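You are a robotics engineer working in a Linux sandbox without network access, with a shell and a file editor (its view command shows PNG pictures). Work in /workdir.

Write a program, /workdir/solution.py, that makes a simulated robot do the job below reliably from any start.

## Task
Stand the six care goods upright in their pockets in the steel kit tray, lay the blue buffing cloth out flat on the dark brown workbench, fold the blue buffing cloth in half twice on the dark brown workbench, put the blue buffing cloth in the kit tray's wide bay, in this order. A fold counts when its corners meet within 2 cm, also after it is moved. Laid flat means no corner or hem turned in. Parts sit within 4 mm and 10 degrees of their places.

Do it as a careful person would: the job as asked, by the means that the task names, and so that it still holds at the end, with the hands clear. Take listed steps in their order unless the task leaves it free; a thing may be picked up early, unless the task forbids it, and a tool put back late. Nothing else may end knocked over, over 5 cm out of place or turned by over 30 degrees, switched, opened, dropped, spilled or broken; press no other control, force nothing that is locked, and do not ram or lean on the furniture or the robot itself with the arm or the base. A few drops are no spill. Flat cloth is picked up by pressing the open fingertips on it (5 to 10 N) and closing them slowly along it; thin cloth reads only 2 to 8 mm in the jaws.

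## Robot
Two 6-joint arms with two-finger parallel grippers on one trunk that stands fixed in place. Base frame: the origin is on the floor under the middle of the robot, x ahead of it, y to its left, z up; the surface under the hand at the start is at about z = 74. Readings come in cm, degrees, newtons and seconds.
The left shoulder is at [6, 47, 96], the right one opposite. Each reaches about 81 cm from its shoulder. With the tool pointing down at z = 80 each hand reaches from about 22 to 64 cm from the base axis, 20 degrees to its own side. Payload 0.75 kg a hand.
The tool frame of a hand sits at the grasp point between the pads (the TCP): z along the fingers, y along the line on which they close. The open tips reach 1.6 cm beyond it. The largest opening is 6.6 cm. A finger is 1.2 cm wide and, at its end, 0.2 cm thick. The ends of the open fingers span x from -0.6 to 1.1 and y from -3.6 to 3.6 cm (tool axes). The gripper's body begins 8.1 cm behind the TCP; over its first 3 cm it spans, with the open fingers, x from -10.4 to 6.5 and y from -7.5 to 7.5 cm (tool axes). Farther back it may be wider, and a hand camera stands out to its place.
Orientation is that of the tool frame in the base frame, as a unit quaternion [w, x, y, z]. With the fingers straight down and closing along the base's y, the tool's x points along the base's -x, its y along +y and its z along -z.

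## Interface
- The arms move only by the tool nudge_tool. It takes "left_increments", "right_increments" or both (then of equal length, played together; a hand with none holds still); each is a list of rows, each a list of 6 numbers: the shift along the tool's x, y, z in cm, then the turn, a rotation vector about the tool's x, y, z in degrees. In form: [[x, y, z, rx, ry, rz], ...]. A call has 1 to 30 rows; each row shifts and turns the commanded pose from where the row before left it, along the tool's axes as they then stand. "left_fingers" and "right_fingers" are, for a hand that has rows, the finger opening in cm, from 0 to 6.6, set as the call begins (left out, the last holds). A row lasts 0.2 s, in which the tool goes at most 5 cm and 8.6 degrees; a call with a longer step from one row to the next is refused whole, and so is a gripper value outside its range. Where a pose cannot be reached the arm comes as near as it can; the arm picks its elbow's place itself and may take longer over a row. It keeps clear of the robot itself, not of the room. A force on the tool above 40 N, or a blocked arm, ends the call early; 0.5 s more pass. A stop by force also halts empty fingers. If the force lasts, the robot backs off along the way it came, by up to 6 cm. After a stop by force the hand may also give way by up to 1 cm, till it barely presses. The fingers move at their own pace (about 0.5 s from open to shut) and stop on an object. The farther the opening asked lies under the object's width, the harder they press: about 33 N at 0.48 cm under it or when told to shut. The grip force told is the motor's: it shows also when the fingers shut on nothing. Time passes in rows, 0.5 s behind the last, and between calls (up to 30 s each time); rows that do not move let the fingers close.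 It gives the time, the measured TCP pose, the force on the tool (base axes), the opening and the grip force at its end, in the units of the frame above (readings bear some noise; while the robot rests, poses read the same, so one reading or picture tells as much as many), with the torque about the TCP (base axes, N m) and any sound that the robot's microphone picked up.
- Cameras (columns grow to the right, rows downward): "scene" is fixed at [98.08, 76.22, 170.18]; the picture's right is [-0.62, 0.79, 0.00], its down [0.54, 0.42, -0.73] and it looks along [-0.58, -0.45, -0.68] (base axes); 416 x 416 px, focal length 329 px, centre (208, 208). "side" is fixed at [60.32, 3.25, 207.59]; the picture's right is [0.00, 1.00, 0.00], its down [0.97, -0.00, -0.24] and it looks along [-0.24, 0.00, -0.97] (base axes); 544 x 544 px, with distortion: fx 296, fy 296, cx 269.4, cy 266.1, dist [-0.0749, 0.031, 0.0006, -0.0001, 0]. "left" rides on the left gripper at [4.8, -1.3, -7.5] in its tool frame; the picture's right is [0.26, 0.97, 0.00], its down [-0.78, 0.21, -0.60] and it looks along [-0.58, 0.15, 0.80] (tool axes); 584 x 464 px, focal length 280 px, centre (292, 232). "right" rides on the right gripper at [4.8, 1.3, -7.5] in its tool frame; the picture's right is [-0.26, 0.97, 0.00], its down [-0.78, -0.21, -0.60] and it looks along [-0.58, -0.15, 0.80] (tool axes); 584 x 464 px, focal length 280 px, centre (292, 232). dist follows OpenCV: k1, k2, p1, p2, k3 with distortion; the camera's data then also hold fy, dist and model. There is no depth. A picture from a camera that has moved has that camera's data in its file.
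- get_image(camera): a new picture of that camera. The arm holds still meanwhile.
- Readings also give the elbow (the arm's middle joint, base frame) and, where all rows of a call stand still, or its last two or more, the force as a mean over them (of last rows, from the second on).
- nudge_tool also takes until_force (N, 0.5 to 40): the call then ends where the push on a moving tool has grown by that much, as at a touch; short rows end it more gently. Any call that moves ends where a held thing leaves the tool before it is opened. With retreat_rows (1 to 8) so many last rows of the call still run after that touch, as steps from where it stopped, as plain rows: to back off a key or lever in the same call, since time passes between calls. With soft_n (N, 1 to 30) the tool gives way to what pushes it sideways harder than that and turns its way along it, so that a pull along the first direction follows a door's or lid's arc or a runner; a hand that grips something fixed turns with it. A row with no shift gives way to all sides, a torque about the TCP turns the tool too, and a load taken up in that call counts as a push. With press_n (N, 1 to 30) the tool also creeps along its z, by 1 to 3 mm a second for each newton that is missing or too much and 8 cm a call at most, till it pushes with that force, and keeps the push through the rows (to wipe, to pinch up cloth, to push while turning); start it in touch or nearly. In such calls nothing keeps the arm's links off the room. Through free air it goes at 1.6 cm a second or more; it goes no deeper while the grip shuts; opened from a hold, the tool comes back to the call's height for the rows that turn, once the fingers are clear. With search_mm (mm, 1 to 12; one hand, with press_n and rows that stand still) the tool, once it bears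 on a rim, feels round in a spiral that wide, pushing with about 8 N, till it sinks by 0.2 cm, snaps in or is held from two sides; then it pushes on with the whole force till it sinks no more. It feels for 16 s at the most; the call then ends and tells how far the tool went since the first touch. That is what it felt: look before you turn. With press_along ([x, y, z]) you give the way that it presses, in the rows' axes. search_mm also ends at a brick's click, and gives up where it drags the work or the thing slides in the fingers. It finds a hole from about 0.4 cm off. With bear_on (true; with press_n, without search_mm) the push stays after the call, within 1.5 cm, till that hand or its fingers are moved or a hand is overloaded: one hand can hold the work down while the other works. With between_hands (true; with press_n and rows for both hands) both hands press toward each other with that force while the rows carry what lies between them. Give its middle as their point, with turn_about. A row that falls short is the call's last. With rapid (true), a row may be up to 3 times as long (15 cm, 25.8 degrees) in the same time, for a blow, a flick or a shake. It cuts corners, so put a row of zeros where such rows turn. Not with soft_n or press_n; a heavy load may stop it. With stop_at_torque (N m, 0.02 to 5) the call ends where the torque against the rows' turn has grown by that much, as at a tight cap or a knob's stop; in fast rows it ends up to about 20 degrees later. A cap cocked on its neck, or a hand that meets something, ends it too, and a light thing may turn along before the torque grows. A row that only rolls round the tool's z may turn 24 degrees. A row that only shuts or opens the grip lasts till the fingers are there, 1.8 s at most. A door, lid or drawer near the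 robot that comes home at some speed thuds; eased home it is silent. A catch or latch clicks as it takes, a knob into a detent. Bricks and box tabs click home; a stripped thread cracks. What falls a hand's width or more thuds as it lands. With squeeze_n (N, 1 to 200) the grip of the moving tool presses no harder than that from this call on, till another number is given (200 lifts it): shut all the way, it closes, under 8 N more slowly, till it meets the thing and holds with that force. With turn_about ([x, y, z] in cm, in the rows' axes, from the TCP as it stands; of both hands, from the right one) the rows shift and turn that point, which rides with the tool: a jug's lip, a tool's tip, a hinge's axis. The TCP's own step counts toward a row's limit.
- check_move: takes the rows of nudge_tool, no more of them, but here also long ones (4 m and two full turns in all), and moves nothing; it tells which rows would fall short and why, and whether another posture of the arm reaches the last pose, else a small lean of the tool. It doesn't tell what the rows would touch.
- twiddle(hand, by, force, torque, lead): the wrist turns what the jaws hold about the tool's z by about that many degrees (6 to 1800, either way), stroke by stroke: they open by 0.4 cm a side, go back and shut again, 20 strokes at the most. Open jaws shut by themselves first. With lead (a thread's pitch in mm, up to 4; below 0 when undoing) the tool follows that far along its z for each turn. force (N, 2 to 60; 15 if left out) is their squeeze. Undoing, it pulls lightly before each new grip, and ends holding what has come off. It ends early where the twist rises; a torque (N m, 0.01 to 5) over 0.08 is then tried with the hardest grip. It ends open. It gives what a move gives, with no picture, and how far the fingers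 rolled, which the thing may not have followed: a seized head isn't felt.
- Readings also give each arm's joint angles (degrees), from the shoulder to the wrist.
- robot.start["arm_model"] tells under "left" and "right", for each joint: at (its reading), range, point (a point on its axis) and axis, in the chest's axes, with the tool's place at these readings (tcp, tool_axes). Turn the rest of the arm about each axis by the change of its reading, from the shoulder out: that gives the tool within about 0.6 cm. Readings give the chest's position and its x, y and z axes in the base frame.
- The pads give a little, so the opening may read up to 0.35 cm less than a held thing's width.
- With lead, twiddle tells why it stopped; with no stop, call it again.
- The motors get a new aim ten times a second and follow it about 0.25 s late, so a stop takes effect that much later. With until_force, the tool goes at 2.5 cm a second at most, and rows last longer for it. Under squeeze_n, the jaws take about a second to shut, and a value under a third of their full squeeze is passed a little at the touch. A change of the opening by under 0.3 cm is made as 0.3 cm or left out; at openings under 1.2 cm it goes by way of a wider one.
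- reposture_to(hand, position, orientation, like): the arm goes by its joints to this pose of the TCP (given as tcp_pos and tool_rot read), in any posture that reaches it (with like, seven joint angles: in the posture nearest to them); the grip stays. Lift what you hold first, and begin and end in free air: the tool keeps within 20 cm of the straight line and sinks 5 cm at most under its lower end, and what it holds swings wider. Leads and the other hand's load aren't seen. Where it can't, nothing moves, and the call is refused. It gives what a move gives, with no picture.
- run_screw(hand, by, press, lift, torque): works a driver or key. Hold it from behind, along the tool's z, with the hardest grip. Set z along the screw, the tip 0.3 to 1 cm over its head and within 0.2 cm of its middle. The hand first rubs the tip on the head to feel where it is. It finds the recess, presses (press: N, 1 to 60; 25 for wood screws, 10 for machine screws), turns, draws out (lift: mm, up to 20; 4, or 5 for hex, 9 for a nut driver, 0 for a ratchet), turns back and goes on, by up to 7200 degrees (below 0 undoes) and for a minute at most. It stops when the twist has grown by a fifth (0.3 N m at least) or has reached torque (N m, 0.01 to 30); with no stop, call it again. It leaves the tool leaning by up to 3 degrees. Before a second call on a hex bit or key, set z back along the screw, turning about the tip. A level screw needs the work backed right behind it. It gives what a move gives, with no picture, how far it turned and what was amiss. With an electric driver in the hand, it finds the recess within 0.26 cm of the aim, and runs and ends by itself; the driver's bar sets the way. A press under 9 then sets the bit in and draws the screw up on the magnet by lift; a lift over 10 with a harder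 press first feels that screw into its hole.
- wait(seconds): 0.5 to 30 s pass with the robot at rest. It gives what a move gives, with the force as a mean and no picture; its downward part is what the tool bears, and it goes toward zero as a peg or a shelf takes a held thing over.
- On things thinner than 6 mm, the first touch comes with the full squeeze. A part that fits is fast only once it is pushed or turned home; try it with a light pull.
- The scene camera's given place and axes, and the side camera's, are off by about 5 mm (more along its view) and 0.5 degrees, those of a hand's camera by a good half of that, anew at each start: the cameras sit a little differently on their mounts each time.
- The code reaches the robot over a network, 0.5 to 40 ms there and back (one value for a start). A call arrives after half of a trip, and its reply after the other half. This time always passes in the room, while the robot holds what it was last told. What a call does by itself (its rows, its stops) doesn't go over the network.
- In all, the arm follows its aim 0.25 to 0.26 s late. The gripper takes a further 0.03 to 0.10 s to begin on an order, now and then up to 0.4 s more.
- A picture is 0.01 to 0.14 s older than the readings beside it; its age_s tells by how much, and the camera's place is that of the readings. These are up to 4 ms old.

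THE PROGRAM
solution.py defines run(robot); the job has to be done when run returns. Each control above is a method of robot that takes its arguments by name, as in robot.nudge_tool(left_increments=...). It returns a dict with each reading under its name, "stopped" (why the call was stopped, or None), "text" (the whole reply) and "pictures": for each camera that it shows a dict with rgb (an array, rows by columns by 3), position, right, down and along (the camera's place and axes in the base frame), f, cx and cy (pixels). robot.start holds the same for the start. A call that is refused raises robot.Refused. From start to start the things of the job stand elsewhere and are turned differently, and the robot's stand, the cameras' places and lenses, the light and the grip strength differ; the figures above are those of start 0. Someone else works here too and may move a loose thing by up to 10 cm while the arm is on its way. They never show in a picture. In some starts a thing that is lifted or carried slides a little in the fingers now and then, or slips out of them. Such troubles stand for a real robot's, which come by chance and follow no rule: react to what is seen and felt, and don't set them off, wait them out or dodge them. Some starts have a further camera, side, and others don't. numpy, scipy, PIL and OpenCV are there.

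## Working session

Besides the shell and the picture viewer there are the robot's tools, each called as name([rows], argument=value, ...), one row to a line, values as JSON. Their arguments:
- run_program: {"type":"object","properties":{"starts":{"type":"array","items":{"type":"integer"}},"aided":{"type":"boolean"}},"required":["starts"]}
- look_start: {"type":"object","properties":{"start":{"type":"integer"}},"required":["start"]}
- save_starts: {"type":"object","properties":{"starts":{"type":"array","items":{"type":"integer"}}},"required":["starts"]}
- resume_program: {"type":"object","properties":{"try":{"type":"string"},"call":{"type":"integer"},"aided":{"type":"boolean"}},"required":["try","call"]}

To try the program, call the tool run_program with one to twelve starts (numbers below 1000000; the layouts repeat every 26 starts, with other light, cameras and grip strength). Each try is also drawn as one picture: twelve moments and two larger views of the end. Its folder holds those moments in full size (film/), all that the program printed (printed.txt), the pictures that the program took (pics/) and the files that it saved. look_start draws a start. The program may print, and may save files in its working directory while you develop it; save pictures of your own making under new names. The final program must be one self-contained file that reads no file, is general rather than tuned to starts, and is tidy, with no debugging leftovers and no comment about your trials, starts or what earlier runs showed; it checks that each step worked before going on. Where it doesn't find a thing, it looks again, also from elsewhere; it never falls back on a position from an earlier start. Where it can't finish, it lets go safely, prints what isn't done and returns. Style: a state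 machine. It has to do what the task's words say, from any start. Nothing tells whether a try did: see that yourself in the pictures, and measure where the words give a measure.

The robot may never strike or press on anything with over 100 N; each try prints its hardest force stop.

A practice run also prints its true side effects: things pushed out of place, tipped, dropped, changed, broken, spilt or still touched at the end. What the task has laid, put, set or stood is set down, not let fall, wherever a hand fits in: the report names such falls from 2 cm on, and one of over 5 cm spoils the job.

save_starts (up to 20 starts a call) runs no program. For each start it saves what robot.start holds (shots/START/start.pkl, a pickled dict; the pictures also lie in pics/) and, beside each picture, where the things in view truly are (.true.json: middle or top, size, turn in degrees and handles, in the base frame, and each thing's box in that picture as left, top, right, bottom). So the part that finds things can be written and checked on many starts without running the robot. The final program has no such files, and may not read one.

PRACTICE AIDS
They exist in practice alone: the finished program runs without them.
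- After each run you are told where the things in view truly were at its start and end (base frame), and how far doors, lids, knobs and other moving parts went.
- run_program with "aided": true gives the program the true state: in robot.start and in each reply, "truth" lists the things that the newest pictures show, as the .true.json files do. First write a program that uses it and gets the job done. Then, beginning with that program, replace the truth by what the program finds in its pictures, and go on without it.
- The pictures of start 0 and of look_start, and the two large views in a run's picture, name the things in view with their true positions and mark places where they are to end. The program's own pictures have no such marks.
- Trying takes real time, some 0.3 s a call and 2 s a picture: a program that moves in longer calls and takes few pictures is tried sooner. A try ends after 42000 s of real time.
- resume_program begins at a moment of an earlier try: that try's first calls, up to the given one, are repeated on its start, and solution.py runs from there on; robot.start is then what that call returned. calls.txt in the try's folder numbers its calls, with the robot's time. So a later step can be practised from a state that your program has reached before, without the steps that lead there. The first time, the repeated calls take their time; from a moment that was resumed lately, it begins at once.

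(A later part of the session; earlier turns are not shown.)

```bash
cd /workdir && cat src/h_hold.py
```

```text
# ---------------------------------------------------------------- holding the cloth

FINGERTIP = vec(0.35, 0, TIP)
JOINT_SOFTNESS = vec(0.16, 0.16, 0.19, 0.5, 0.5, 0.5)
LEANS = np.arange(0.0, 72.0)
SPREAD, SWEEP = 4.0, 1.5


def tips_at(point, R):
    return Pose(point - R @ FINGERTIP, R)


def lean_needed(arm, point, R, axis, reach):
    """The least turn of the tool about `axis` through its tips that brings the wrist within `reach`."""
    back = R @ (arm.model.wrist - FINGERTIP)
    along, angles = axis * (axis @ back), np.radians(LEANS)[:, None]
    wrists = point + along + (back - along) * np.cos(angles) + np.cross(axis, back) * np.sin(angles)
    wrists = arm.base_fault(arm.errors).local(wrists)
    bent = arm.model.posture(wrists)[:, 1] - arm.errors[1] < arm.model.limits[1, 1] - 2.5
    easy = bent & (np.linalg.norm(wrists - arm.shoulder, axis=1) < reach)
    return LEANS[easy.argmax() if easy.any() else -1]


def reaching(arm, point, R):
    """The tool with its tips at the point and axes R, leaning away from its shoulder as far as it has to."""
    axis = np.cross(unit(flat(point - arm.shoulder)), UP)
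    return tips_at(point, turn(lean_needed(arm, point, R, axis, 57.0) * axis) @ R)


@functools.lru_cache(maxsize=None)
def snug_cloud(opening):
    """The gripper's points without the corners of its body's bounds, which its rail and its brackets leave empty."""
    cloud = gripper_cloud(opening)
    return cloud[(np.abs(cloud[:, :2]) < (4.3, 3.1)).any(1)]


@functools.lru_cache(maxsize=None)
def gripper_tree():
    return spatial.cKDTree(gripper_cloud(SPREAD))


def arms_apart(joints):
    """The gap between the arms at the given joint angles."""
    if len(joints) < 2:
        return np.inf
    tools = [arm.tool_at(q) for arm, q in joints.items()]
    limbs = [np.linspace(tool.apply(arm.model.wrist), arm.model.chain(q + arm.errors[:6])[1][2], 7)
             for tool, (arm, q) in zip(tools, joints.items())]
    hands = gripper_tree().query(tools[0].local(tools[1].apply(gripper_cloud(SPREAD))))[0].min()
    forearms = [gripper_tree().query(tool.local(limb))[0].min() - 5.5 for tool, limb in zip(tools, limbs[::-1])]
    return min(hands, *forearms, spatial.distance.cdist(*limbs).min() - 11)


def passage(world, joints, stages, room=0.3, opening=3.0):
    """The arms' joints after they have gone from `joints` through stages of poses, or None if they cannot."""
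    joints = dict(joints)
    for stage in stages:
        for arm, pose in zip(joints, stage):
            path = arm.line([pose], 3.0, seed=joints[arm])
            if path is None or any(q[4] < 10 or abs(q[5]) > 172 for q in path):
                WHY['joints ' + arm.side] += 1
                return None
            if world.gaps(pose.apply(snug_cloud(opening)))[1:].min() < room:
                WHY['room %s %s' % (arm.side, 'walls foam plate bin rags t t t t t t t'.split()[world.gaps(pose.apply(snug_cloud(opening)))[1:].argmin()])] += 1
                return None
            joints[arm] = path[-1]
        if arms_apart(joints) < 1.5:
            WHY['apart'] += 1
            return None
    return joints


class Pinch:
    """How a hand sets its open fingertips on the cloth round a point, with its camera facing `yaw`.

    It leans about the line of its fingertips as far as reach and room ask; `joints` is None where no lean will do.
    A `roll` lets it reach farther, but then only one fingertip bears."""

    def __init__(self, world, arm, point, yaw, eye_distance=18.0, roll=0.0):
        self.world, self.arm, self.point, self.yaw = world, arm, on_bench(point), yaw
        self.level, self.eye_distance, self.roll = pointing_down(yaw), eye_distance, roll
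        axis, roll_axis = (np.cross(way * np.sign(way @ (self.point - arm.shoulder)), UP) for way in self.level.T[:2])
        rolled = turn(roll * roll_axis) @ self.level
        least, self.joints = lean_needed(arm, self.point, rolled, axis, 57.5), None
        for self.lean in [lean for lean in (least, least + 10, least + 20, least + 30) if lean <= 48] + [-5, -12, -24] * int(least == 0):
            R = turn(self.lean * axis) @ rolled
            edge = vec(0.5 * np.clip(-R[2, 0] / 0.15, -1, 1), 0, 0)
            self.tool = Pose(self.point + 0.2 * UP - R @ (FINGERTIP + edge), R)
            self.gap = min(world.gaps(self.tool.apply(snug_cloud(SPREAD)))[1:].min(), self.tool.apply(GRIPPER[-8:])[:, 2].min() - BENCH - 0.8)
            self.joints = arm.joints_for(self.tool, np.zeros(6)) if self.gap > 0.8 else None
            if self.joints is not None:
                break

    def shifted(self, shift):
        return Pinch(self.world, self.arm, self.point + shift, self.yaw, self.eye_distance, self.roll)

    def nudged(self, shift):
        """The shifted pinch if the hand reaches it, else this one."""
        pinch = self.shifted(shift)
        return self if pinch.joints is None else pinch

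    def sideways(self, way):
        """The direction in which the fingers close, as far as it goes that way."""
        closing = self.level[:, 1]
        return closing * np.clip(1.5 * closing @ unit(way), -1, 1)

    def pressing(self, force):
        """Joints at which the fingertips bear down with about that force."""
        return self.joints - 0.46 * force * JOINT_SOFTNESS * self.arm.model.jacobian(self.joints)[1][2]

    def lookout_joints(self):
        """Joints above the pinch at which the camera looks at its place, or None."""
        tool = Pose(self.point - self.tool.R @ self.arm.mount.apply(self.eye_distance * unit((0, -0.4, 1))), self.tool.R)
        for height in (8, 11, 14):
            tool = tool.shifted(over(BENCH + height, tool.apply(FINGERTIP)[2]) * UP)
            if self.world.gaps(tool.apply(gripper_cloud(OPEN))).min() > 1.0:
                return self.arm.joints_for(tool, self.joints)
        return None

    def cost(self):
        """How awkward the pinch is; infinite where the hand does not reach or fit, with some reach to spare."""
        if self.joints is None or abs(self.joints[5]) > 165 or self.joints[4] < 12 or self.lookout_joints is None \
                or self.shifted(1.8 * unit(flat(self.point - self.arm.shoulder))).joints is None:
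            return np.inf
        return (self.lean / 25) ** 2 + 0.6 * over(2.5, self.gap) + over(abs(self.joints[5]), 90) / 60


class Carry:
    """One or two hands that carry the cloth together, to stations: their middle's x, y and z, their turn and their span.

    A single hand leads the cloth away from a point `behind` it."""

    def __init__(self, pinches, behind=None):
        self.pinches, self.arms = pinches, [pinch.arm for pinch in pinches]
        self.behind = behind
        self.middle = np.mean([pinch.point for pinch in pinches], axis=0)
        self.line = pinches[0].point - (pinches[-1].point if behind is None else behind)
        self.station = vec(*self.middle[:2], BENCH + 2.2, 0, norm(pinches[0].point - pinches[-1].point))

    def tips(self, station):
        return [station[:3] + about_z(station[3]) @ unit(pinch.point - self.middle) * station[4] / 2 for pinch in self.pinches]

    def stages(self, stations, step=4.0):
        """The tools' poses on the way through the stations."""
        fine = [self.station]
        for end in stations:
            change = np.abs(end - fine[-1])
            fine += list(np.linspace(fine[-1], end, int(max(norm(change[:3]), change[3] / 3, change[4] / 2) / step) + 2)[1:])
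        return [[reaching(pinch.arm, tip, about_z(station[3]) @ pinch.level) for pinch, tip in zip(self.pinches, self.tips(station))]
                for station in fine[1:]]

    def passable(self, world, stations):
        return passage(world, {pinch.arm: pinch.joints for pinch in self.pinches}, self.stages(stations, 6.0)) is not None


@dataclasses.dataclass
class FaceGrip:
    """How a hand takes all the layers of a folded cloth near an open corner, `inset` from its `side` and `depth` inside its hem.

    A stroke raises the end into an arch. The hand then lies over, slides its lower finger in under the arch and shuts.
    It is `raised` through stations: how far inside the hem, how high, and how far lying over."""

    world: World
    arm: Arm
    stroker: Arm
    corner: np.ndarray
    inward: np.ndarray
    side: np.ndarray
    inset: float
    depth: float
    gathered: float
    raised: tuple
    facing: float
    askew: float

    ROLL, GAPE = 60.0, 6.0

    def __post_init__(self):
        self.hem = self.corner - self.inset * self.side
        self.way = about_z(self.askew * np.cross(self.side, self.inward)[2]) @ self.inward
        self.level, self.axis = pointing_down(heading(self.way) + self.facing), np.cross(self.way, UP)

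    def stroke(self):
        deep = (1.4 + OPEN / 2 * abs(self.way @ self.side)) / (self.way @ self.inward)
        return Pinch(self.world, self.stroker, self.hem + deep * self.way, heading(self.way) + 180 * (self.stroker is not self.arm), 20.0)

    def shifted(self, shift):
        return dataclasses.replace(self, corner=self.corner + shift)

    def pose(self, point, roll, spin=0.0):
        """The tool with its tips at a point, lying over by `roll` and turned about the vertical by `spin`."""
        return reaching(self.arm, point, about_z(spin) @ turn(roll * self.axis) @ self.level)

    def lower_tip(self, depth, height):
        """The open tool lying over with its lower fingertip so far inside the hem and above the bench."""
        R = turn(self.ROLL * self.axis) @ self.level
        return Pose(self.hem + depth * self.way + height * UP - R @ (FINGERTIP - vec(0, np.sign(R[2, 1]) * self.GAPE / 2, 0)), R)

    def tip_of(self, tool):
        """How far inside the hem and above the bench the open tool's lower fingertip is."""
        tip = tool.apply(FINGERTIP - vec(0, np.sign(tool.R[2, 1]) * self.GAPE / 2, 0)) - self.hem
        return vec(tip @ self.way, tip[2])

    def lying_over(self):
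        return [self.pose(self.hem - 3 * self.way + 5 * UP, 0.5 * self.ROLL), self.lower_tip(-2.2, 1.5), self.lower_tip(-1.6, 0.5)]

    def shut(self):
        return tips_at(self.hem + self.depth * self.way + 1.1 * UP, turn(48 * self.axis) @ self.level)

    def raising(self):
        return [self.pose(self.hem + inside * self.inward + height * UP, roll) for inside, height, roll in self.raised]

    def left_behind(self, view):
        """Whether a view shows a layer still lying where the raised end lay."""
        steps = box_points(np.arange(0.4, 2.9, 0.3), np.arange(-1, self.inset - 1, 0.4), (0,))[:, :2]
        points = self.hem + 0.2 * UP + steps @ np.array([self.inward, self.side])
        cloth = on_chart(cloth_chart(view, CLOTH_POINTS), points)[view.shows(view.project(points))]
        P('  behind %.2f shown %.2f' % (cloth.sum() / max(len(cloth), 1), len(cloth) / len(points))); LOG[-1].update(tag='raised', zone=points)
        return cloth.sum() > 0.3 * len(cloth) + 3

    def joints_when_in(self):
        """The joints with the finger under the arch, or None if the hand does not reach or fit on the way there."""
        if not np.isfinite(self.stroke.cost):
            WHY['stroke ' + self.arm.side] += 1
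            return None
        poses = [*self.lying_over(), self.lower_tip(-1.1, -0.1), self.lower_tip(self.depth, 0.5)]
        joints = self.arm.joints_for(poses[0], np.zeros(6))
        return None if joints is None else passage(self.world, {self.arm: joints}, [[pose] for pose in poses], 1.0)


class Hands:
    """What the hands do with the cloth."""

    def __init__(self, body, calibration):
        self.body, self.calibration = body, calibration
        self.taken_at, self.pinches, self.blanks = {}, {}, {}

    def outlook(self, arm, joints):
        """The view that the open hand would have at these joints."""
        if arm not in self.blanks:
            self.body.set_fingers([arm], OPEN, squeeze_n=200)
            self.blanks[arm] = self.body.look(arm)
        view = copy.copy(self.blanks[arm])
        view.pose = arm.camera_at(joints)[0]
        return view

    def overlook(self, arm, points, clear=82.0):
        """Joints from which a hand sees all the points as well as it can."""
        aims = points.mean(0) + box_points((-4, 0, 4), (-4, 0, 4), (0,))[::2]
        options = [q for aim in aims for q in arm.viewpoints(aim, (22, 27, 33, 40), clear)]
        if not options:
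            raise Trouble("the %s hand cannot see the cloth" % arm.side)
        return max(options, key=lambda q: np.log(sharpness(self.outlook(arm, q), points) + 1e-4).sum())

    def look_from(self, arm, joints):
        self.body.rise(arm, 84)
        self.body.travel(arm, joints, 86, OPEN)
        return self.body.look(arm)

    def look_for(self, sheet, arm, joints, point, radius):
        """Look from these joints. Returns the view and how far from its charted place it shows the cloth round a point."""
        view = self.look_from(arm, joints)
        shift = sheet.offset(view, point, radius)
        if shift is None:
            raise Trouble("the cloth does not lie as it was seen")
        return view, shift

    def over_corner(self, arm, corner, inward, side, clear=82.0):
        """Joints from which a hand sees the cloth's corner well."""
        steps = np.arange(-2.5, 9, 1.4)
        return self.overlook(arm, corner + box_points(steps, steps, (0,))[:, :2] @ np.array([inward, -side]), clear)

    def glance(self, sheet, arm, corner, inward, side):
        """Look from above the cloth's corner. Returns the view and how far from its charted place it shows it."""
        self.body.park(self.body.other(arm))
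        return self.look_for(sheet, arm, self.over_corner(arm, corner, inward, side), corner, 6.0)

    def sight(self, sheet, pinch, point):
        """From above a pinch, see how far from its charted place the cloth round a point lies."""
        return self.look_for(sheet, pinch.arm, pinch.lookout_joints, point, 6.0)[1]

    def sight_line(self, sheet, pinch, hem, guide):
        """The same for a pinch on the flat cloth's short hem, which `guide` leads to its place beside a white line."""
        view, shift = self.look_for(sheet, pinch.arm, pinch.lookout_joints, hem, 17.0)
        return shift + guide(view, pinch.point + shift + 0.7 * unit(pinch.point - hem) + 0.2 * UP, 2.3)

    def press(self, pinch, opening, force):
        """Set the fingertips down on the cloth; on the bench, that also tells how high they truly are."""
        body, arm = self.body, pinch.arm
        if pinch.joints is None:
            raise Trouble("the %s hand does not reach the cloth" % arm.side)
        body.move(arm, [pinch.tool.shifted(4 * UP), pinch.tool.shifted(1.2 * UP)], 2.5, opening)
        body.settle([arm], 0.22)
        self.slide([pinch], None, force)
        P('  pressed', arm.side, 'lean', pinch.lean, (arm.tool.p - pinch.tool.p).round(1), 'F', arm.force[2])
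        if pinch.world.level_at(pinch.point) == BENCH:
            self.calibration.touch(arm, arm.tool.p[2] - pinch.tool.p[2] - 0.1)

    def slide(self, pinches, opening, force):
        """Set the fingers' opening while the hands go on to pinches close by, bearing down."""
        paths = {pinch.arm: np.linspace(pinch.arm.goal, pinch.pressing(force), 5)[1:] for pinch in pinches}
        self.body.follow(paths, opening, free=False, squeeze_n=60)

    def press_astride(self, pinch, force, guide):
        """Set the fingertips down, and again until `guide` sees them in their place. Returns the pinch then."""
        self.press(pinch, CELL, force)
        for _ in range(3):
            shift = guide(self.body.look(pinch.arm), pinch.arm.tool.apply(FINGERTIP), 1.3)
            P('  centre', shift[:2].round(2))
            if norm(shift) < 0.22:
                break
            pinch = pinch.nudged(0.8 * shift)
            self.press(pinch, CELL, force)
        return pinch

    def pinch(self, pinch, inward, guide=None):
        """Press the open fingertips on the cloth, draw the outer one to the inner one and lift a little. Returns the pinch then.

        The closing fingers push the soft arm aside. It lifts from where it then is, since springing back would pleat the cloth."""
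        body, arm = self.body, pinch.arm
        for force, least in ((7, 0.16), (9, 0.12)):
            if guide:
                pinch = self.press_astride(pinch, force, guide)
            else:
                self.press(pinch, SPREAD, force)
            shut = pinch.nudged(pinch.sideways(inward) * SPREAD / 2)
            self.taken_at[arm] = shut.tool
            with contextlib.suppress(Slip):
                self.slide([shut], 0.0, force)
            P('  aside', flat(arm.tool.p - shut.tool.p)[:2], (arm.tool.p - shut.tool.p)[2].round(2))
            shut = shut.nudged(flat(arm.tool.p - shut.tool.p))
            with contextlib.suppress(Slip):
                body.follow({arm: [shut.pressing(4)] + (arm.line([shut.tool.shifted(2 * UP)], 1.0, seed=shut.joints) or [])}, 0.0, free=False)
            P('  pinched', arm.side, arm.opening, flat(arm.tool.p - shut.tool.p)[:2])
            if self.holding(arm, least):
                self.pinches[arm] = shut
                return shut
        raise Trouble("the %s hand does not get hold of the cloth" % arm.side)

    def arch(self, grip):
        """Gather the end into an arch that is high enough to stand by itself."""
        body, arm = self.body, grip.stroker
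        self.press(grip.stroke, OPEN, 5.5)
        with contextlib.suppress(Slip):
            body.follow({arm: [arm.goal] * 2}, grip.gathered, free=False, squeeze_n=200)
        with contextlib.suppress(Slip):
            body.move(arm, [grip.stroke.tool.shifted(1.3 * UP)], 1.0, grip.gathered + 0.5, free=False)
        body.move(arm, [grip.stroke.tool.shifted(3.5 * UP)], 1.5, OPEN, free=False)

    def smooth(self, pinch, opening):
        """Press the fingertips astride an arch and part them, so that it lies flat again."""
        self.set_down_on(pinch, opening)
        self.body.follow({pinch.arm: [pinch.arm.goal] * 3}, OPEN, free=False)
        self.body.move(pinch.arm, [pinch.tool.shifted(4 * UP)], 1.5, free=False)

    def pat(self, world, arm, corner, inward, start):
        """Push a corner that may stand up outward with the shut fingertips, from so far inside it, and press it down."""
        body = self.body
        for yaw in heading(corner - arm.shoulder) + vec(0, 45, -45, 90, -90, 135, -135):
            above, *poses = (reaching(arm, corner + inside * inward + height * UP, pointing_down(yaw))
                             for inside, height in ((start, 10), (start, 1.2), (0.8, 0.95), (0.8, 0.0), (0.8, 10)))
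            joints = arm.joints_for(above, np.zeros(6))
            if joints is not None and passage(world, {arm: joints}, [[pose] for pose in poses], 0.3, 1.0):
                body.rise(arm, 84)
                body.travel(arm, joints, 84, 0.8)
                body.move(arm, poses[:1], 2.0)
                body.settle([arm], 0.25, 2)
                P('  pat', arm.side, (arm.tool.p - poses[0].p).round(1), arm.force[2])
                body.move(arm, poses[1:3], 0.5, free=False)
                P('  pat', arm.side, (arm.tool.p - poses[2].p).round(1), arm.force[2])
                body.move(arm, poses[3:], 2.0, free=False)
                return
        P('  no pat')

    def stroke(self, pinches, force):
        """Take a hand that bears on the cloth along through pinches, and lift it."""
        arm, last = pinches[0].arm, pinches[-1].tool
        self.body.follow({arm: [pinch.pressing(force) for pinch in pinches + pinches[-1:]]}, free=False)
        P('  stroke', arm.side, (arm.tool.p - last.p).round(1))
        self.body.move(arm, [last.shifted(2 * UP), last.shifted(5 * UP)], 1.5, free=False)

    def slide_under(self, grip):
        """Feel for the bench with the lower finger, and slide it along the bench in under the arch."""
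        body, arm = self.body, grip.arm
        body.settle([arm], 0.2)
        CLOTH('arch', grip)
        body.move(arm, [grip.lower_tip(-1.4, -0.8)], 0.4, free=False)
        floor = grip.tip_of(arm.tool)[1]
        P('  touch', grip.tip_of(arm.tool), arm.force)
        body.move(arm, [grip.lower_tip(-1.2, floor - 0.25), grip.lower_tip(grip.depth - 1.1, floor - 0.25)], 0.5, free=False)
        P('  slid', grip.tip_of(arm.tool), arm.force)
        lag = np.clip(grip.depth - 1.1 - grip.tip_of(arm.tool)[0], 0, 1.2)
        body.move(arm, [grip.lower_tip(grip.depth - 1.1 + lag, floor - 0.1), grip.lower_tip(grip.depth, floor + 0.6)], 0.5, free=False)
        P('  in', grip.tip_of(arm.tool))

    def shut_on(self, grip, thickness):
        """Lie over, slide in, shut the fingers and raise the end. It is let go again if it is thinner than that or a layer stays behind."""
        body, arm = self.body, grip.arm
        body.move(arm, grip.lying_over(), 2.5, grip.GAPE)
        self.slide_under(grip)
        body.follow({arm: arm.line([grip.shut()], 1.0, 3)}, 0.0, free=False)
        CLOTH('shut %.2f' % arm.opening, grip)
        held = arm.opening
        if thickness < held < 2.0:
            body.move(arm, grip.raising(), 2.0, free=False)
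            if not grip.left_behind(body.look(arm)):
                CLOTH('raised %.2f' % arm.opening, grip, False)
                self.taken_at[arm], self.pinches[arm] = grip.shut(), None
                return
            CLOTH('raised %.2f' % arm.opening, grip, False)
            body.move(arm, grip.raising()[-2::-1] + [grip.shut()], 1.5, free=False)
        body.follow({arm: arm.line([grip.lower_tip(grip.depth - 0.5, 0.6)], 1.0, 3)}, grip.GAPE, free=False)
        raise Trouble("the fingers, at %.2f cm, do not hold all the layers" % held)

    def take_by_faces(self, sheet, grip, thickness):
        """Take a folded cloth's end, each hand after a look of its own, or else leave it smooth. Returns the grip as it then is."""
        body, arm, stroker = self.body, grip.arm, grip.stroker
        own = None if stroker is arm else self.glance(sheet, arm, grip.corner, grip.inward, grip.side)[1]
        body.park(body.other(stroker))
        stroked = grip.shifted(self.sight(sheet, grip.stroke, grip.corner))
        self.arch(stroked)
        grip = stroked if own is None else grip.shifted(own)
        try:
            if own is not None:
                body.park(stroker)
                body.travel(arm, arm.joints_for(grip.lying_over()[0].shifted(5 * UP), np.zeros(6)), 86)
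            self.shut_on(grip, thickness)
        except Trouble:
            if arm.tool.p[2] < BENCH + 6:
                body.move(arm, [grip.lower_tip(-2.2, 1.4), grip.lying_over()[0]], 1.0, grip.GAPE, free=False)
            body.park(body.other(stroker))
            self.smooth(stroked.stroke, 2.5)
            raise
        return grip

    def set_down_on(self, pinch, opening):
        """Come over a pinch and bear lightly on the cloth there with the open fingertips."""
        self.body.rise(pinch.arm, 82)
        above = (pinch.arm.joints_for(pinch.tool.shifted(height * UP), pinch.joints) for height in (10, 7, 5, 4))
        self.body.travel(pinch.arm, next((q for q in above if q is not None), None), 84, opening)
        self.press(pinch, opening, 4.5)

    def lay_down(self, arm, laying, leaving):
        """Take the cloth through the poses, open the fingers and withdraw."""
        self.body.move(arm, laying, 2.0, free=False)
        if not self.holding(arm):
            raise Trouble("the cloth has left the fingers")
        self.body.follow({arm: arm.line([laying[-1].shifted(0.45 * UP)], 1.0, 2)}, 2.2, free=False)
        self.taken_at.clear()
        self.body.move(arm, leaving, 1.5, free=False)

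    def holding(self, arm, least=0.12):
        return arm in self.taken_at and least < arm.opening < 2.0

    def carry(self, carry, stations, step=2.5):
        self.body.move_both(dict(zip(carry.arms, zip(*carry.stages(stations)))), step, free=False)
        carry.station = stations[-1]
        if not all(self.holding(arm) for arm in carry.arms):
            raise Trouble("the cloth has left the fingers")

    def stretch(self, carry, step, most):
        """Part the hands until the cloth between them holds them back; let it come to rest at that span, and return it."""
        while True:
            span = norm(np.subtract(*[arm.tool.apply(FINGERTIP) for arm in carry.arms]))
            P('  span %.1f lag %.2f' % (span, carry.station[4] - span))
            step = 1.2 if carry.station[4] - span > 0.45 else step
            if carry.station[4] - span > 0.75 or carry.station[4] + step > most:
                break
            self.carry(carry, [carry.station + vec(0, 0, 0, 0, step)])
        self.carry(carry, [vec(*carry.station[:4], span)])
        self.body.wait(1.0)
        return span

    def iron(self, strokes):
        """Land the fingertips and part them under pressure, so that the pinched pleats lie flat again."""
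        fitting = [all(pinch.joints is not None for pinch in stroke) for stroke in strokes]
        P('  iron', fitting)
        self.body.move_both({landed.arm: [reaching(landed.arm, landed.point + 1.2 * UP, landed.level) if not fits
                                          else landed.tool.shifted(0.4 * UP)] for (landed, _), fits in zip(strokes, fitting)}, 1.5, free=False)
        for pinches, opening in zip(zip(*itertools.compress(strokes, fitting)), (None, SPREAD + 0.4)):
            self.slide(pinches, opening, 4)

    def let_go(self, carry, opening):
        """Open the fingers and draw them up and away."""
        self.body.set_fingers(carry.arms, opening)
        self.taken_at.clear()
        paths = {}
        for arm, tip in zip(carry.arms, carry.tips(carry.station)):
            tool, away = arm.tool_at(arm.goal), unit(flat(arm.shoulder - tip)) * vec(np.clip((tip[0] - 28) / 8, 0, 1), 1, 1)
            paths[arm] = [tool.shifted(3 * UP + away), tool.shifted(10 * UP + 5 * away)]
        self.body.move_both(paths, 1.5, free=False)

    def put_back(self):
        """Lower what the hands hold to where they took it, let go, and rise."""
        body = self.body
        tools = {arm: tool for arm, tool in self.taken_at.items() if self.holding(arm, 0.02)}
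        if tools:
            above = lambda arm: tools[arm].shifted(max(arm.tool.p[2] - tools[arm].p[2], 2) * UP)
            far = [arm for arm in tools if norm(flat(arm.tool.p - tools[arm].p)) > 8]
            if far and len(tools) == 1:
                body.rise(far[0], BENCH + 29)
            for stage in (above, lambda arm: tools[arm].shifted(0.8 * UP)):
                goals = {arm: arm.joints_for(stage(arm), np.zeros(6)) for arm in tools}
                if all(q is not None for q in goals.values()):
                    count = max(len(arm.sweep(q)) for arm, q in goals.items())
                    body.follow({arm: np.linspace(arm.goal, q, 2 * count + 1)[1:] for arm, q in goals.items()}, free=False)
        body.set_fingers(body.arms, SPREAD, squeeze_n=200)
        self.taken_at.clear()
        for arm in body.arms:
            body.rise(arm)
```

```bash
cd /workdir && cat src/g_sheet.py && cat src/dev3.py
```

```text
# ---------------------------------------------------------------- seeing the cloth

LENGTH, WIDTH, CELL, LINE = 38.8, 29.3, 4.85, 0.8
QUARTER = vec(15.5, 20.5)
CLOTH_POINTS = BENCH_CHART.points(BENCH + 0.2)


def over(values, limit):
    return np.maximum(values - limit, 0)


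def angle_between(a, b):
    return np.degrees(np.arccos(np.clip(a @ b, -1, 1)))


def on_bench(point):
    return vec(point[0], point[1], BENCH)


def disk(radius):
    size = 2 * int(round(radius / BENCH_CHART.cell)) + 1
    return cv2.getStructuringElement(cv2.MORPH_ELLIPSE, (size, size))


def sharpness(view, points, steepest=0.68):
    """How well a view shows points on the bench: 0 where it does not, or only at a slant."""
    distance = np.linalg.norm(points - view.pose.p, axis=-1)
    steep = (view.pose.p[2] - points[..., 2]) / distance
    return np.where(view.shows(view.project(points)) & (steep > steepest), steep ** 3 / distance, 0)


def cloth_chart(view, points, on_steel=False):
    """How much each cell of the bench's chart looks like the cloth, blue or white amid blue, in a view.

    Glare takes the blue out of its white; but that cannot be allowed for on steel, which is as bright and only less blue."""
    glare, least = (0.0, 0.24) if on_steel else (0.15, 0.12)
    tint = view.tint - view.bench_tint.astype(np.float32)
    blueness = tint[..., 1] - tint[..., 0] + glare * np.clip((view.smooth[..., 1] - 225) / 25, 0, 1)
    blue_or_white = np.clip(np.minimum((blueness + 0.3 * tint[..., 2] - 0.42) / 0.3, (blueness - least) / 0.1) + 0.5, 0, 1)
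    pixels = view.project(points)
    blue = cv2.morphologyEx((sample(view.likeness("blue"), pixels) > 0.5).astype(np.uint8), cv2.MORPH_OPEN, disk(0.2))
    return sample(blue_or_white, pixels) * cv2.dilate(blue, disk(1.4))


def paleness(view, points):
    """How far from blue a view shows the points."""
    return sample(view.tint[..., 0] - view.tint[..., 1], view.project(points))


def weave_chart(pale):
    """For each cell, a complex number whose angle is four times the heading of the cloth's white lines there."""
    pale = cv2.GaussianBlur(pale, (0, 0), 1.2)
    slope = np.gradient(pale, axis=1) + 1j * np.gradient(pale, axis=0)
    return ndimage.uniform_filter(slope ** 4 / (np.abs(slope) ** 2 + 1e-9), 7)


def white_line(view, point, across, reach):
    """How far across from a point a view shows the white line that runs by it within reach, or None."""
    steps = np.arange(-reach, reach + 0.01, 0.1)
    points = point + steps[:, None, None] * across + np.arange(-1.6, 1.7, 0.2)[:, None] * np.cross(UP, across)
    pale = np.median(paleness(view, points), axis=1)
    peak = over(pale, (pale.max() + np.median(pale)) / 2) * (np.abs(steps - steps[pale.argmax()]) < 0.7)
    P('  line %.2f at %.2f' % (pale.max() - np.median(pale), peak @ steps / (peak.sum() + 1e-9)))
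    return peak @ steps / peak.sum() if peak.max() > 0.08 else None


def first_lines(white):
    """How far the first white lines are from a corner's short and long hem, by whether these are white themselves."""
    return np.where(white, CELL + LINE / 2, (vec(LENGTH, WIDTH) - LINE / 2) % CELL)


def hem_ahead(view, tip, along):
    """How far `along` from fingertips that hover over the cloth a view shows its end, or None if that is out of sight."""
    across = np.cross(along, UP) * np.sign(np.cross(along, UP) @ (view.pose.p - tip))
    steps = np.arange(1.0, 10, 0.2)
    points = on_bench(tip) + 0.2 * UP + steps[:, None, None] * along + np.arange(0.6, 3.2, 0.2)[:, None] * across
    cloth = np.median(cloth_chart(view, points), axis=1)
    end = np.cumsum(cloth - 0.3).argmax()
    P('  ahead %.1f' % steps[end], ''.join('%d' % (9 * x) for x in cloth), view.shows(view.project(points[end] + along)).mean())
    return steps[end] if 3 < steps[end] < 8.5 and view.shows(view.project(points[end] + along)).mean() > 0.5 else None


Tip = collections.namedtuple("Tip", "place legs flaw")


class Layers(collections.namedtuple("Layers", "outer top gaps flap")):
    """What shows at a folded cloth's open corner: where its outermost hems meet, its top corner, and their gaps along each hem."""

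    def apart(self, covered=0.0):
        """How far apart the corners lie at most, if the top layer hides others that lie so far within it."""
        return np.inf if self.flap else norm(over(self.gaps, 0) + covered)


class Sheet:
    """The cloth as views show it at some height above the bench, each place taken from the view that shows it best."""

    def __init__(self, world, views=(), height=0.2, on_steel=False):
        self.bench, self.height, self.on_steel = world.surface(), height, on_steel
        self.likeness, self.pale, self.sharpness = np.zeros((3, *BENCH_CHART.shape), np.float32)
        self.mask, self.weave = np.zeros(BENCH_CHART.shape, np.uint8), np.zeros(BENCH_CHART.shape, complex)
        self.area, self.outline, self.depth = 0.0, None, None
        for view in views:
            self.add(view)

    def add(self, view):
        points = BENCH_CHART.points(BENCH + self.height)
        likeness, pale, shown = cloth_chart(view, points, self.on_steel), paleness(view, points), sharpness(view, points)
        better = shown > self.sharpness
        for chart, seen in ((self.likeness, likeness), (self.pale, pale), (self.weave, weave_chart(pale)), (self.sharpness, shown)):
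            chart[better] = seen[better]
        mask = cv2.morphologyEx((cv2.GaussianBlur(self.likeness, (0, 0), 0.7) > 0.5).astype(np.uint8), cv2.MORPH_OPEN, disk(0.4))
        pieces, count = ndimage.label(mask)
        sizes = ndimage.sum(self.bench, pieces, range(1, count + 1)) * BENCH_CHART.cell ** 2
        if count and sizes.max() > 8:
            self.mask = ndimage.binary_fill_holes(pieces == 1 + sizes.argmax()).astype(np.uint8)
            contour = cv2.findContours(self.mask, cv2.RETR_EXTERNAL, cv2.CHAIN_APPROX_NONE)[0][0][:, 0]
            self.outline = np.column_stack([BENCH_CHART.places(contour), np.full(len(contour), BENCH)])
            self.area = self.mask.sum() * BENCH_CHART.cell ** 2
            self.depth = distance_chart(self.mask == 0) - distance_chart(self.mask == 1)

    def unseen(self):
        """Points to which the cloth may go on beyond what the views show."""
        return CLOTH_POINTS[(cv2.dilate(self.mask, disk(1.0)) > 0) & (self.sharpness == 0)]

    def rectangle(self):
        """The least rectangle round the cloth: a frame with y along its long side, toward the left, and its size."""
        (x, y), size, angle = cv2.minAreaRect(self.outline[:, :2].astype(np.float32))
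        return Pose(vec(x, y, BENCH), about_z(wrap(angle + 90 * (size[0] > size[1]), 180))), np.sort(size)

    def corner(self, far, left):
        """Where the cloth's edges meet at a corner of its rectangle, given by signs, and how far it stays from there."""
        frame, size = self.rectangle()
        points = frame.local(self.outline)[:, :2] * (far, left)
        gaps = np.linalg.norm(points - size / 2, axis=1)
        corner = np.percentile(points[gaps < gaps.min() + 4.5], 85, axis=0)
        return frame.apply(np.append(corner * (far, left), 0)), np.linalg.norm(points - corner, axis=1).min()

    def hems_meet(self, far, left):
        """The same by the hems well away from that corner, which may be turned in."""
        frame, size = self.rectangle()
        points = size / 2 - frame.local(self.outline)[:, :2] * (far, left)
        corner = [np.median(points[np.argsort(np.abs(points[:, 1 - i] - 10) + points[:, i] / 4)[:30], i]) for i in (0, 1)]
        return frame.apply(np.append((size / 2 - corner) * (far, left), 0)), np.linalg.norm(points - corner, axis=1).min()

    def strays(self, size, corner):
        """How far at the most the outline strays from a rectangle of that size: by its corners' places, their cuts, and its dents."""
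        signs = np.array([(1, 1), (1, -1), (-1, -1), (-1, 1)])
        corners, cuts = map(np.array, zip(*[corner(*sign) for sign in signs]))
        seen, ideal = (points @ (1, 1j) for points in (corners[:, :2], signs * (size + 0.6) / 2))
        fitted = seen.mean() + ideal * np.exp(1j * np.angle(np.vdot(ideal, seen - seen.mean())))
        edges = np.linspace(corners, np.roll(corners, 1, axis=0), 60).reshape(-1, 3)
        uncut = (spatial.distance.cdist(edges, corners) > 2 * cuts).all(1)
        return vec(np.abs(seen - fitted).max(), cuts.max(), (-on_chart(self.depth, edges) * uncut).max())

    def turned_in(self, corner, ways):
        """Where the white lines put the flat cloth's corner, whose hems run these ways, and how much of it is missing."""
        steps, band = np.arange(0.5, 1.5, 0.02) * CELL, np.arange(1.2, 1.81, 0.05) * CELL
        for way, across in (ways, ways[::-1], ways):
            pale = np.median(sample(self.pale, BENCH_CHART.cells(corner + steps[:, None, None] * way + band[:, None] * across)), axis=1)
            corner = corner + way * np.angle(over(pale, np.median(pale)) ** 2 @ np.exp(2j * np.pi * steps / CELL)) / (2 * np.pi) * CELL
        points = (self.outline - corner) @ ways.T
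        hems = [points[np.abs(points[:, 1 - i] - 1.5 * CELL) < 1.5, i].min(initial=CELL) for i in (0, 1)]
        return corner, max((points - np.clip(hems, -LINE / 2, LINE / 2)).sum(1).min() / np.sqrt(2), max(hems) - LINE / 2)

    def middle_line(self, axis):
        """How far along an axis of its rectangle the flat cloth's middle line lies off its true middle: away from the one hem that is white."""
        (frame, size), whiteness = self.rectangle(), []
        for side in (-1, 1):
            steps = side * (size[axis] / 2 + np.arange(-2.6, 0.6, 0.1))
            cells = BENCH_CHART.cells(frame.p + steps[:, None, None] * frame.R[:, axis] + np.arange(-11, 12, 0.5)[:, None] * frame.R[:, 1 - axis])
            cloth, pale = sample(self.likeness, cells), sample(self.pale, cells)
            whiteness.append(np.median((cloth ** 2 * (pale - pale.min(0))).sum(0)))
        return LINE / 2 * (1 if whiteness[0] > whiteness[1] else -1)

    def white_hems(self, far, left):
        """Whether the short and the long hem are white at a corner of the flat cloth, given by signs."""
        return np.array([left * self.middle_line(1) < 0, far * self.middle_line(0) < 0])

    def to_middle(self, aside, view, point, reach):
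        """The step from a point to so far aside from the middle of the flat cloth's width, if a view shows the line there within reach."""
        across = self.rectangle()[0].R[:, 0]
        return across * (white_line(view, point + (self.middle_line(0) - aside) * across, across, reach) or 0.0)

    def across_weave(self, place, way):
        """How far a direction is from following the white lines round a place, from 0 to 1."""
        points = place + box_points(*[np.arange(-6, 6.1, 0.4)] * 2, (0,))
        weave = on_chart(self.weave, points) * (on_chart(self.depth, points) > 0.8)
        return (abs(weave.sum()) - (weave.sum() * np.exp(-4j * np.radians(heading(way)))).real) / (2 * np.abs(weave).sum() + 1e-3)

    def cut(self, start, way, across):
        """Along a band from `start`, 1.2 to 3.8 cm to one side: the steps from where it meets the cloth on, and its paleness at each."""
        steps = np.arange(-4, 14, 0.1)
        cells = BENCH_CHART.cells(start + steps[:, None, None] * way + np.arange(1.2, 3.9, 0.2)[:, None] * across)
        cloth, pale = (np.median(sample(chart, cells), axis=1) for chart in (self.likeness, self.pale))
        edge = np.cumsum(0.5 - cloth[steps < 6]).argmax() + 1
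        return steps[edge:], pale[edge:]

    def creased_on_line(self, corner, way, across):
        """Whether a crease lies on a white line near a corner, so that no line shows just inside it."""
        pale = self.cut(corner, way, across)[1][:32]
        P('  crease', ''.join('%d' % np.clip((x - pale.min()) * 12, 0, 9) for x in pale))
        return (pale - np.minimum.accumulate(pale)).max() < 0.15

    def outer_corner(self, corner, ways):
        """Near a folded cloth's open corner, whose long and short hems run these ways, where the outermost of them meet."""
        for way, across in (ways, ways[::-1], ways):
            corner = corner + way * (self.cut(corner, way, across)[0][0] - 0.05)
        return corner

    def top_corner(self, corner, ways, white):
        """Near there, where the first cross of white lines puts the top layer's corner, and whether it is folded over instead.

        `white` tells which of its hems, that at the end and that at the side, are white themselves."""
        pale = (self.pale - np.median(self.pale[self.mask > 0])) * (self.depth > 0.2)
        pale = cv2.GaussianBlur(pale, (0, 0), 0.25 / BENCH_CHART.cell)
        at = lambda points: ndimage.map_coordinates(pale, np.moveaxis(BENCH_CHART.cells(points), -1, 0)[::-1], order=1)
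        lengths, offsets = first_lines(white), box_points(*[np.arange(-0.9, 3.3, 0.1)] * 2, (0,))[:, :2]
        crosses = corner + (lengths + offsets) @ ways
        legs = np.array([[about_z(angle) @ way for angle in range(-24, 25, 3)] for way in -ways])
        fits = at(crosses[:, None, None, None] + legs[:, :, None] * np.arange(-1.8, 3.9, 0.3)[:, None]).mean(-1)
        best = (fits.max(2).sum(1) - 0.02 * np.linalg.norm(offsets, axis=1)).argmax()
        legs = legs[(0, 1), fits[best].argmax(1)]
        within = at(crosses[best] + box_points(*[np.arange(1.1, 3.7, 0.2)] * 2, (0,))[:, :2] @ legs)
        contrast, stain = fits[best].max(1).min() - np.median(within), within.max() - np.median(within)
        P('  top %.2f %.2f' % (contrast, stain), (crosses[best] + lengths @ legs - corner) @ ways.T); self.cross = crosses[best], legs * lengths[:, None]  #D
        return crosses[best] + lengths @ legs, stain > 0.55 * contrast

    def layers(self, corner, ways, white):
        """Both of these."""
        outer = self.outer_corner(corner, ways)
        top, flap = self.top_corner(outer, ways, white)
        return Layers(outer, top, ways @ (top - outer), flap)

    def tips(self):
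        """The outline's convex corners, each with the directions of its two legs and how unlike a true corner it is."""
        ring = np.vstack([self.outline, self.outline[:1]])
        run = np.append(0, np.cumsum(np.linalg.norm(np.diff(ring, axis=0), axis=1)))
        steps = np.arange(0, run[-1], 0.2)
        at = lambda shift: np.column_stack([np.interp(steps + shift, run, ring[:, i], period=run[-1]) for i in range(3)])
        bulge = on_chart(self.depth, (at(-2.5) + at(2.5)) / 2) > 0
        bulge = bulge * np.linalg.norm((at(-2.5) + at(2.5)) / 2 - at(0), axis=1)
        found = np.flatnonzero((bulge == ndimage.maximum_filter1d(bulge, 21, mode="wrap")) & (bulge > 0.6))
        legs = [[unit(at(5 * side)[i] - at(side)[i]) for side in (-1, 1)] for i in found]
        return [Tip(at(0)[i], pair, min(abs(angle_between(*pair) - 90) / 30, 1) + min(over(1.35, bulge[i]) / 0.5, 1))
                for i, pair in zip(found, legs)]

    def alignment(self, start, end, parts=4):
        """How well the white lines on the cloth's side of a line follow it, from -1 to 1: they do along a hem that lies on top."""
        inward = unit(np.cross(end - start, UP))
        inward *= np.sign(inward @ (self.outline.mean(0) - start))
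        points = np.linspace(start, end, 160)[:, None] + np.arange(0, 6, 0.25)[:, None] * inward
        weave = (on_chart(self.weave, points) * (on_chart(self.depth, points) > 1.2)).reshape(parts, -1)
        return np.mean((weave.sum(1) * np.exp(-4j * np.radians(heading(end - start)))).real / (np.abs(weave).sum(1) + 1e-3))

    def true_corners(self):
        """The places of the outline's tips, those first that are square and lie along the white lines."""
        doubt = lambda tip: tip.flaw - sum(self.alignment(tip.place, tip.place + 9 * leg, 1) for leg in tip.legs)
        return [tip.place for tip in sorted(self.tips(), key=doubt)]

    def offset(self, view, point, radius):
        """How far from where it was charted a closer view shows the cloth round a point, or None if it differs."""
        likeness, shown = cloth_chart(view, CLOTH_POINTS), sharpness(view, CLOTH_POINTS, 0.4)
        column, row = np.round(BENCH_CHART.cells(point)).astype(int)
        half, reach = int(radius / BENCH_CHART.cell), 20
        around = lambda chart, size: cv2.getRectSubPix(np.float32(chart), (2 * size + 1,) * 2, (float(column), float(row)))
        weight = around(shown > 0, half) * disk(half * BENCH_CHART.cell)
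        misfit = cv2.matchTemplate(around(self.likeness, half + reach), around(likeness, half), cv2.TM_SQDIFF, mask=weight)
        shifts = np.stack(np.meshgrid(*[np.arange(-reach, reach + 1)] * 2), -1) * BENCH_CHART.cell
        misfit = misfit * BENCH_CHART.cell ** 2 + 0.3 * np.linalg.norm(shifts, axis=2)
        share = np.exp((misfit.min() - misfit) / 0.3)
        shift = (shifts * share[..., None]).sum((0, 1)) / share.sum()
        cloth = (around(likeness, half) * weight).sum() * BENCH_CHART.cell ** 2
        P('  offset', -shift, 'misfit %.1f cloth %.0f' % (misfit.min(), cloth))
        return flat(-shift) if misfit.min() < 2 + radius and norm(shift) < 3.6 and cloth > 6 else None


import pickle, time
LOG=[]; OUT=open('out.txt','w'); T0=time.time(); WHY=collections.Counter()
np.set_printoptions(linewidth=200,suppress=True,precision=2,legacy='1.25')
class Spy:
    def __init__(s,r): s.r=r; s.start=r.start; s.Refused=r.Refused; s.clock=r.start.get('clock',0); s.truth=r.start.get('truth'); s.n=0; s.last=r.start; s.aided='truth' in r.start; SPY.append(s)
    def __getattr__(s,name):
        def call(**k):
            try: r=getattr(s.r,name)(**k)
            except s.Refused as e: P('REFUSED',name,str(e)[:200]); s.n+=1; raise
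            s.n+=1; s.clock=r.get('clock',s.clock); s.truth=r.get('truth',s.truth); s.aided|='truth' in r
            if 'clock' in r: s.last=r
            extra={k:v for k,v in r.items() if k not in ('text','pictures','truth','stopped','clock','chest position','chest axes') and not k.startswith(('left_','right_')) and 'joints allow' not in k and 'stops so far' not in k}
            if extra and name!='get_image': P('EXTRA',name,str(extra)[:400])
            if r.get('stopped'): P('STOPPED',name,r['stopped'])
            return r
        return call
V={}; SPY=[]; JOBS=[]; GAUGE=[np.zeros(3)]
def P(*a): print('[%d %.0fs]'%(SPY[0].n,SPY[0].clock),*a,file=OUT,flush=True)
def true(name): return [t for t in (SPY[0].truth or []) if name in t['name']]
def CLOTH(tag,grip=None,look=True):
    if not SPY[0].aided: return
    cams=JOBS[0].body.fixed_cameras
    if tag.startswith(('arch','shut')) and not OPT.get('deep'): return P(' ',tag)
    if grip is not None and look: JOBS[0].body.look(grip.arm); LOG[-1]['tag']=tag
    if tag in('decide','FINAL') or grip is not None: cams=[None]+cams
    TRUTH.clear()
    for cam in cams:
        if cam: SPY[0].get_image(camera=cam)
        if true('blue'): break
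    else: return P('TRUE',tag,'not seen')
    t=true('blue')[0]; tr=true('steel kit tray')
    if tr: GAUGE[0]=flat(JOBS[0].world.tray.p-tr[0]['centre'])
    c=np.array(t['own_corners'])+GAUGE[0]; d=np.sort(spatial.distance.pdist(c)); h=np.sort(spatial.distance.pdist(c[:,:2]))
    TRUTH[:]=[d,t]
    if tag in('down','FINAL','hang'):
        l=JOBS[0].world.tray.local(c); P('TRUE',tag,'x',(l[:,0]-BAY).round(1),'y',l[:,1].round(1),'z',(c[:,2]-FLOOR).round(1),'top',t['top_z'],'max %.1f'%d[-1])
    elif grip is None: P('TRUE',tag,'open',t['lies_open'],'top',t['top_z'],(c-BENCH*UP).round(1).tolist(),'gaps',d.round(1),'level %.1f'%h[-1])
    else: P('TRUE',tag,'in',((c-grip.hem)@grip.inward).round(1),'side',((c-grip.hem)@grip.side).round(1),'z',(c[:,2]-BENCH).round(1),'top',t['top_z'],'max %.1f'%d[-1])
def LAYERS(tag,l,ways):
    txt='LAYERS %-6s est %s %.1f %s'%(tag,l.gaps.round(1),norm(l.gaps),'FLAP'*int(l.flap))
    if true('blue'):
        c=np.array(true('blue')[0]['own_corners'])+GAUGE[0]; k=np.argsort(np.linalg.norm(c-l.outer,axis=1))[:2] if tag=='before' else range(4); k=sorted(k); c=c[k]; e=(c-l.outer)@ways.T
        txt+=' | true %s end %s side %s z %s max %.1f top %s'%(list(k),e[:,0].round(1),e[:,1].round(1),(c[:,2]-BENCH).round(1),spatial.distance.pdist(c).max(),true('blue')[0]['top_z'])
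    P(txt)
VIEWS=[]; TRUTH=[]; OPT=eval('dict(%s)'%open('/workdir/opts.txt').read())
def EXTRA(job,point,tag='bay',ds=(26,30,34),clear=87):
    a=job.left; qs=list(itertools.islice(a.viewpoints(point,ds,clear),24)); got=qs[:1]
    while qs and len(got)<3: got.append(max(qs,key=lambda q:min(norm(a.camera_at(q)[0].p-a.camera_at(g)[0].p) for g in got)))
    for q in got: job.body.travel(a,q,fingers=OPEN); job.body.look(a); LOG[-1]['tag']=tag
_decide=ClothJob.decide
def decide(s):
    r=_decide(s); P('VERDICT',r.__name__)
    if OPT.get('spots') and s.done>1:
        f,size=s.sheet.rectangle()
        if s.done==2:
            for a in s.arms:
                q=next(a.viewpoints(f.apply((0,a.sign*13,0.5)),(24,28,32),81),None); s.body.park(s.body.other(a))
                if q is not None: s.body.travel(a,q,fingers=OPEN); s.body.look(a); LOG[-1]['tag']='strip'
        else: s.body.park(s.right); EXTRA(s,f.p+UP,'quarter',(22,26,30),82)
    if TRUTH and OPT.get('gate'):
        d,t=TRUTH
        if r.__name__=='fold_again' and d[1]>2.3: P('GATE strip'); s.done=0; r=s.spread
        if r.__name__=='stow' and d[-1]>3.2: P('GATE quarter'); s.done=0; r=s.pull
    return None if OPT.get('once') and r.__name__ in('spread','pull','turn_over') and any(k[0]=='first fold' for k in s.attempts) else r
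ClothJob.decide=decide
_add=Sheet.add
def add(s,v):
    if not s.sharpness.any(): VIEWS.clear()
    VIEWS.append(v); _add(s,v)
Sheet.add=add
def SHOW(job):
    sheet=job.sheet; im=np.zeros(BENCH_CHART.shape+(3,),np.uint8); best=np.zeros(BENCH_CHART.shape)
    for v in VIEWS:
        s=sharpness(v,CLOTH_POINTS); b=s>best; im[b]=sample(v.rgb,v.project(CLOTH_POINTS))[b]; best[b]=s[b]
    im=(255*(im/255.)**0.7).astype(np.uint8)
    for t in sheet.tips(): cv2.circle(im,tuple(np.round(BENCH_CHART.cells(t.place)).astype(int).tolist()),4,(255,0,0),1)
    im=cv2.getRectSubPix(im,(260,300),tuple(map(float,BENCH_CHART.cells(sheet.outline.mean(0))))).transpose(1,0,2)[::-1,::-1]
    cv2.imwrite('sheet_%04d.jpg'%SPY[0].n,np.ascontiguousarray(im[:,:,::-1])); P('  views',len(VIEWS))
_look=Body.look
def look(self,arm):
    v=_look(self,arm); v.n=SPY[0].n
    LOG.append(dict(n=SPY[0].n,side=arm.side,q=arm.q.copy(),pose=(v.pose.p,v.pose.R),mount=(arm.mount.p,arm.mount.R),opening=arm.opening,truth=SPY[0].truth,errors=arm.errors.copy(),tint=v.bench_tint))
    return v
Body.look=look
def dump(**k): pickle.dump(dict(log=LOG,start={a:b for a,b in SPY[0].start.items() if a!='pictures'},**k),open('log.pkl','wb'))
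def bare_view(v):
    for k in ('smooth','shade','tint','tint_bounds','rgb'): v.__dict__.pop(k,None)
    v.likenesses={}; return v
class Saver(pickle.Pickler):
    def persistent_id(s,o):
        if isinstance(o,type) and globals().get(o.__name__) is o and o.__module__==Pose.__module__: return ('cls',o.__name__)
        if isinstance(o,Spy): return ('robot',)
        if isinstance(o,Kind): return ('kind',o.name)
        if isinstance(o,np.ndarray) and o.shape[:2]==(464,584) and o.dtype==np.float32: return ('none',)
class Loader(pickle.Unpickler):
    def persistent_load(s,p): return None if p[0]=='none' else globals()[p[1]] if p[0]=='cls' else SPY[0] if p[0]=='robot' else KINDS[p[1]]
def mark(r): return [r['clock']]+list(r['left_tcp_pos'])+list(r['right_tcp_pos'])
def keep(job,state):
    import gzip
    with gzip.open('ck_%d.pkz'%SPY[0].n,'wb',1) as f:
        pickle.dump(dict(n=SPY[0].n,mark=mark(SPY[0].last),state=state),f); Saver(f).dump(job)
    P('KEPT',state)
def opener(f):
    import gzip
    return gzip.open(f,'rb') if f.endswith('z') else open(f,'rb')
def revive():
    import glob
    m=np.array(mark(SPY[0].start)); best=[]
    for f in glob.glob('/workdir/runs/*/ck_*.pk?'):
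        h=pickle.load(opener(f)); d=np.abs(np.array(h['mark'])-m); best.append((d[0]*0.05+d[1:].sum(),f))
    d,f=min(best,key=lambda b:(round(b[0],2),[-ord(c) for c in b[1]]))
    with opener(f) as fh: h=pickle.load(fh); job=Loader(fh).load()
    (job.world.__dict__).setdefault('cramped',[]); [getattr(job,'job',job).__dict__.setdefault(*kv) for kv in dict(tray_home=None,tray_goal=None,troubled=set()).items()]; job.__dict__.setdefault('holds',[]); hasattr(job,'hands') and (job.hands.__dict__.setdefault('calibration',job.job.calibration), job.hands.__dict__.setdefault('blanks',{}), job.hands.__dict__.setdefault('pinches',{}), job.__dict__.setdefault('missed',False), job.__dict__.setdefault('swept',{}), job.sheet and (job.sheet.__dict__.setdefault('height',0.2), job.sheet.__dict__.setdefault('on_steel',False))); SPY[0].n=h['n']; P('REVIVED',f,'%.2f'%d,h['state']); job.body.note(SPY[0].start)
    if d>1.0:
        for arm in job.body.arms: job.body.synchronise(arm)
    return job,h['state']
KEEP={'make_way','rake','check_bay','chart_bench','fold_once','fold_again','stow','spread','groom','pull'}
def drive(job,state):
    while state:
        if state.__name__ in KEEP: keep(job,state.__name__)
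        if state.__name__ in('spread','pull','turn_over') and time.time()-T0>OPT.get('real',1e9): return P('TIME')
        if state.__name__=='choose' and (not OPT.get('goods',1) or OPT.get('goods')=='auto' and job.world.tray.p[1]>39): return
        if state.__name__ in OPT.get('stop',()): return
        WHY.clear(); t=time.time()
        try: state=state()
        except Exception as trouble:
            import traceback; P('TROUBLE',state.__name__,trouble if isinstance(trouble,Trouble) else 'Error '+traceback.format_exc()); state=job.recover(state)
        if WHY: P('  why',dict(WHY))
Machine.run=drive
def variant():
    L=open('/workdir/variants.txt').read().strip().split('\n'); open('/workdir/variants.txt','w').write('\n'.join(L[1:]+L[:1])); P('VARIANT',L[0]); return eval('dict(%s)'%L[0])
def main(robot):
    if robot.start['clock']<1:
        job=Job(robot); JOBS.append(job); job.run(job.wake); state='finish'
    else:
        job,state=revive(); JOBS.append(job); V.update(variant())
        for k in V:
            if k.isupper() and len(k)>1: setattr(FaceGrip,k,V[k])
    if isinstance(job,Job):
        job.run(job.make_way); job=ClothJob(job); state='chart_bench'
    job.run(getattr(job,V.get('state',state))); g=job.job; OPT.get('once') or (g.run(g.tidy_up), g.run(g.withdraw)); P('END',job.done,g.undone(),dict(job.attempts))
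def run(robot):
    robot=Spy(robot)
    try: main(robot)
    except Exception:
        import traceback; P(traceback.format_exc()); print('EXC')
    P('real',time.time()-T0)
    dump()
```

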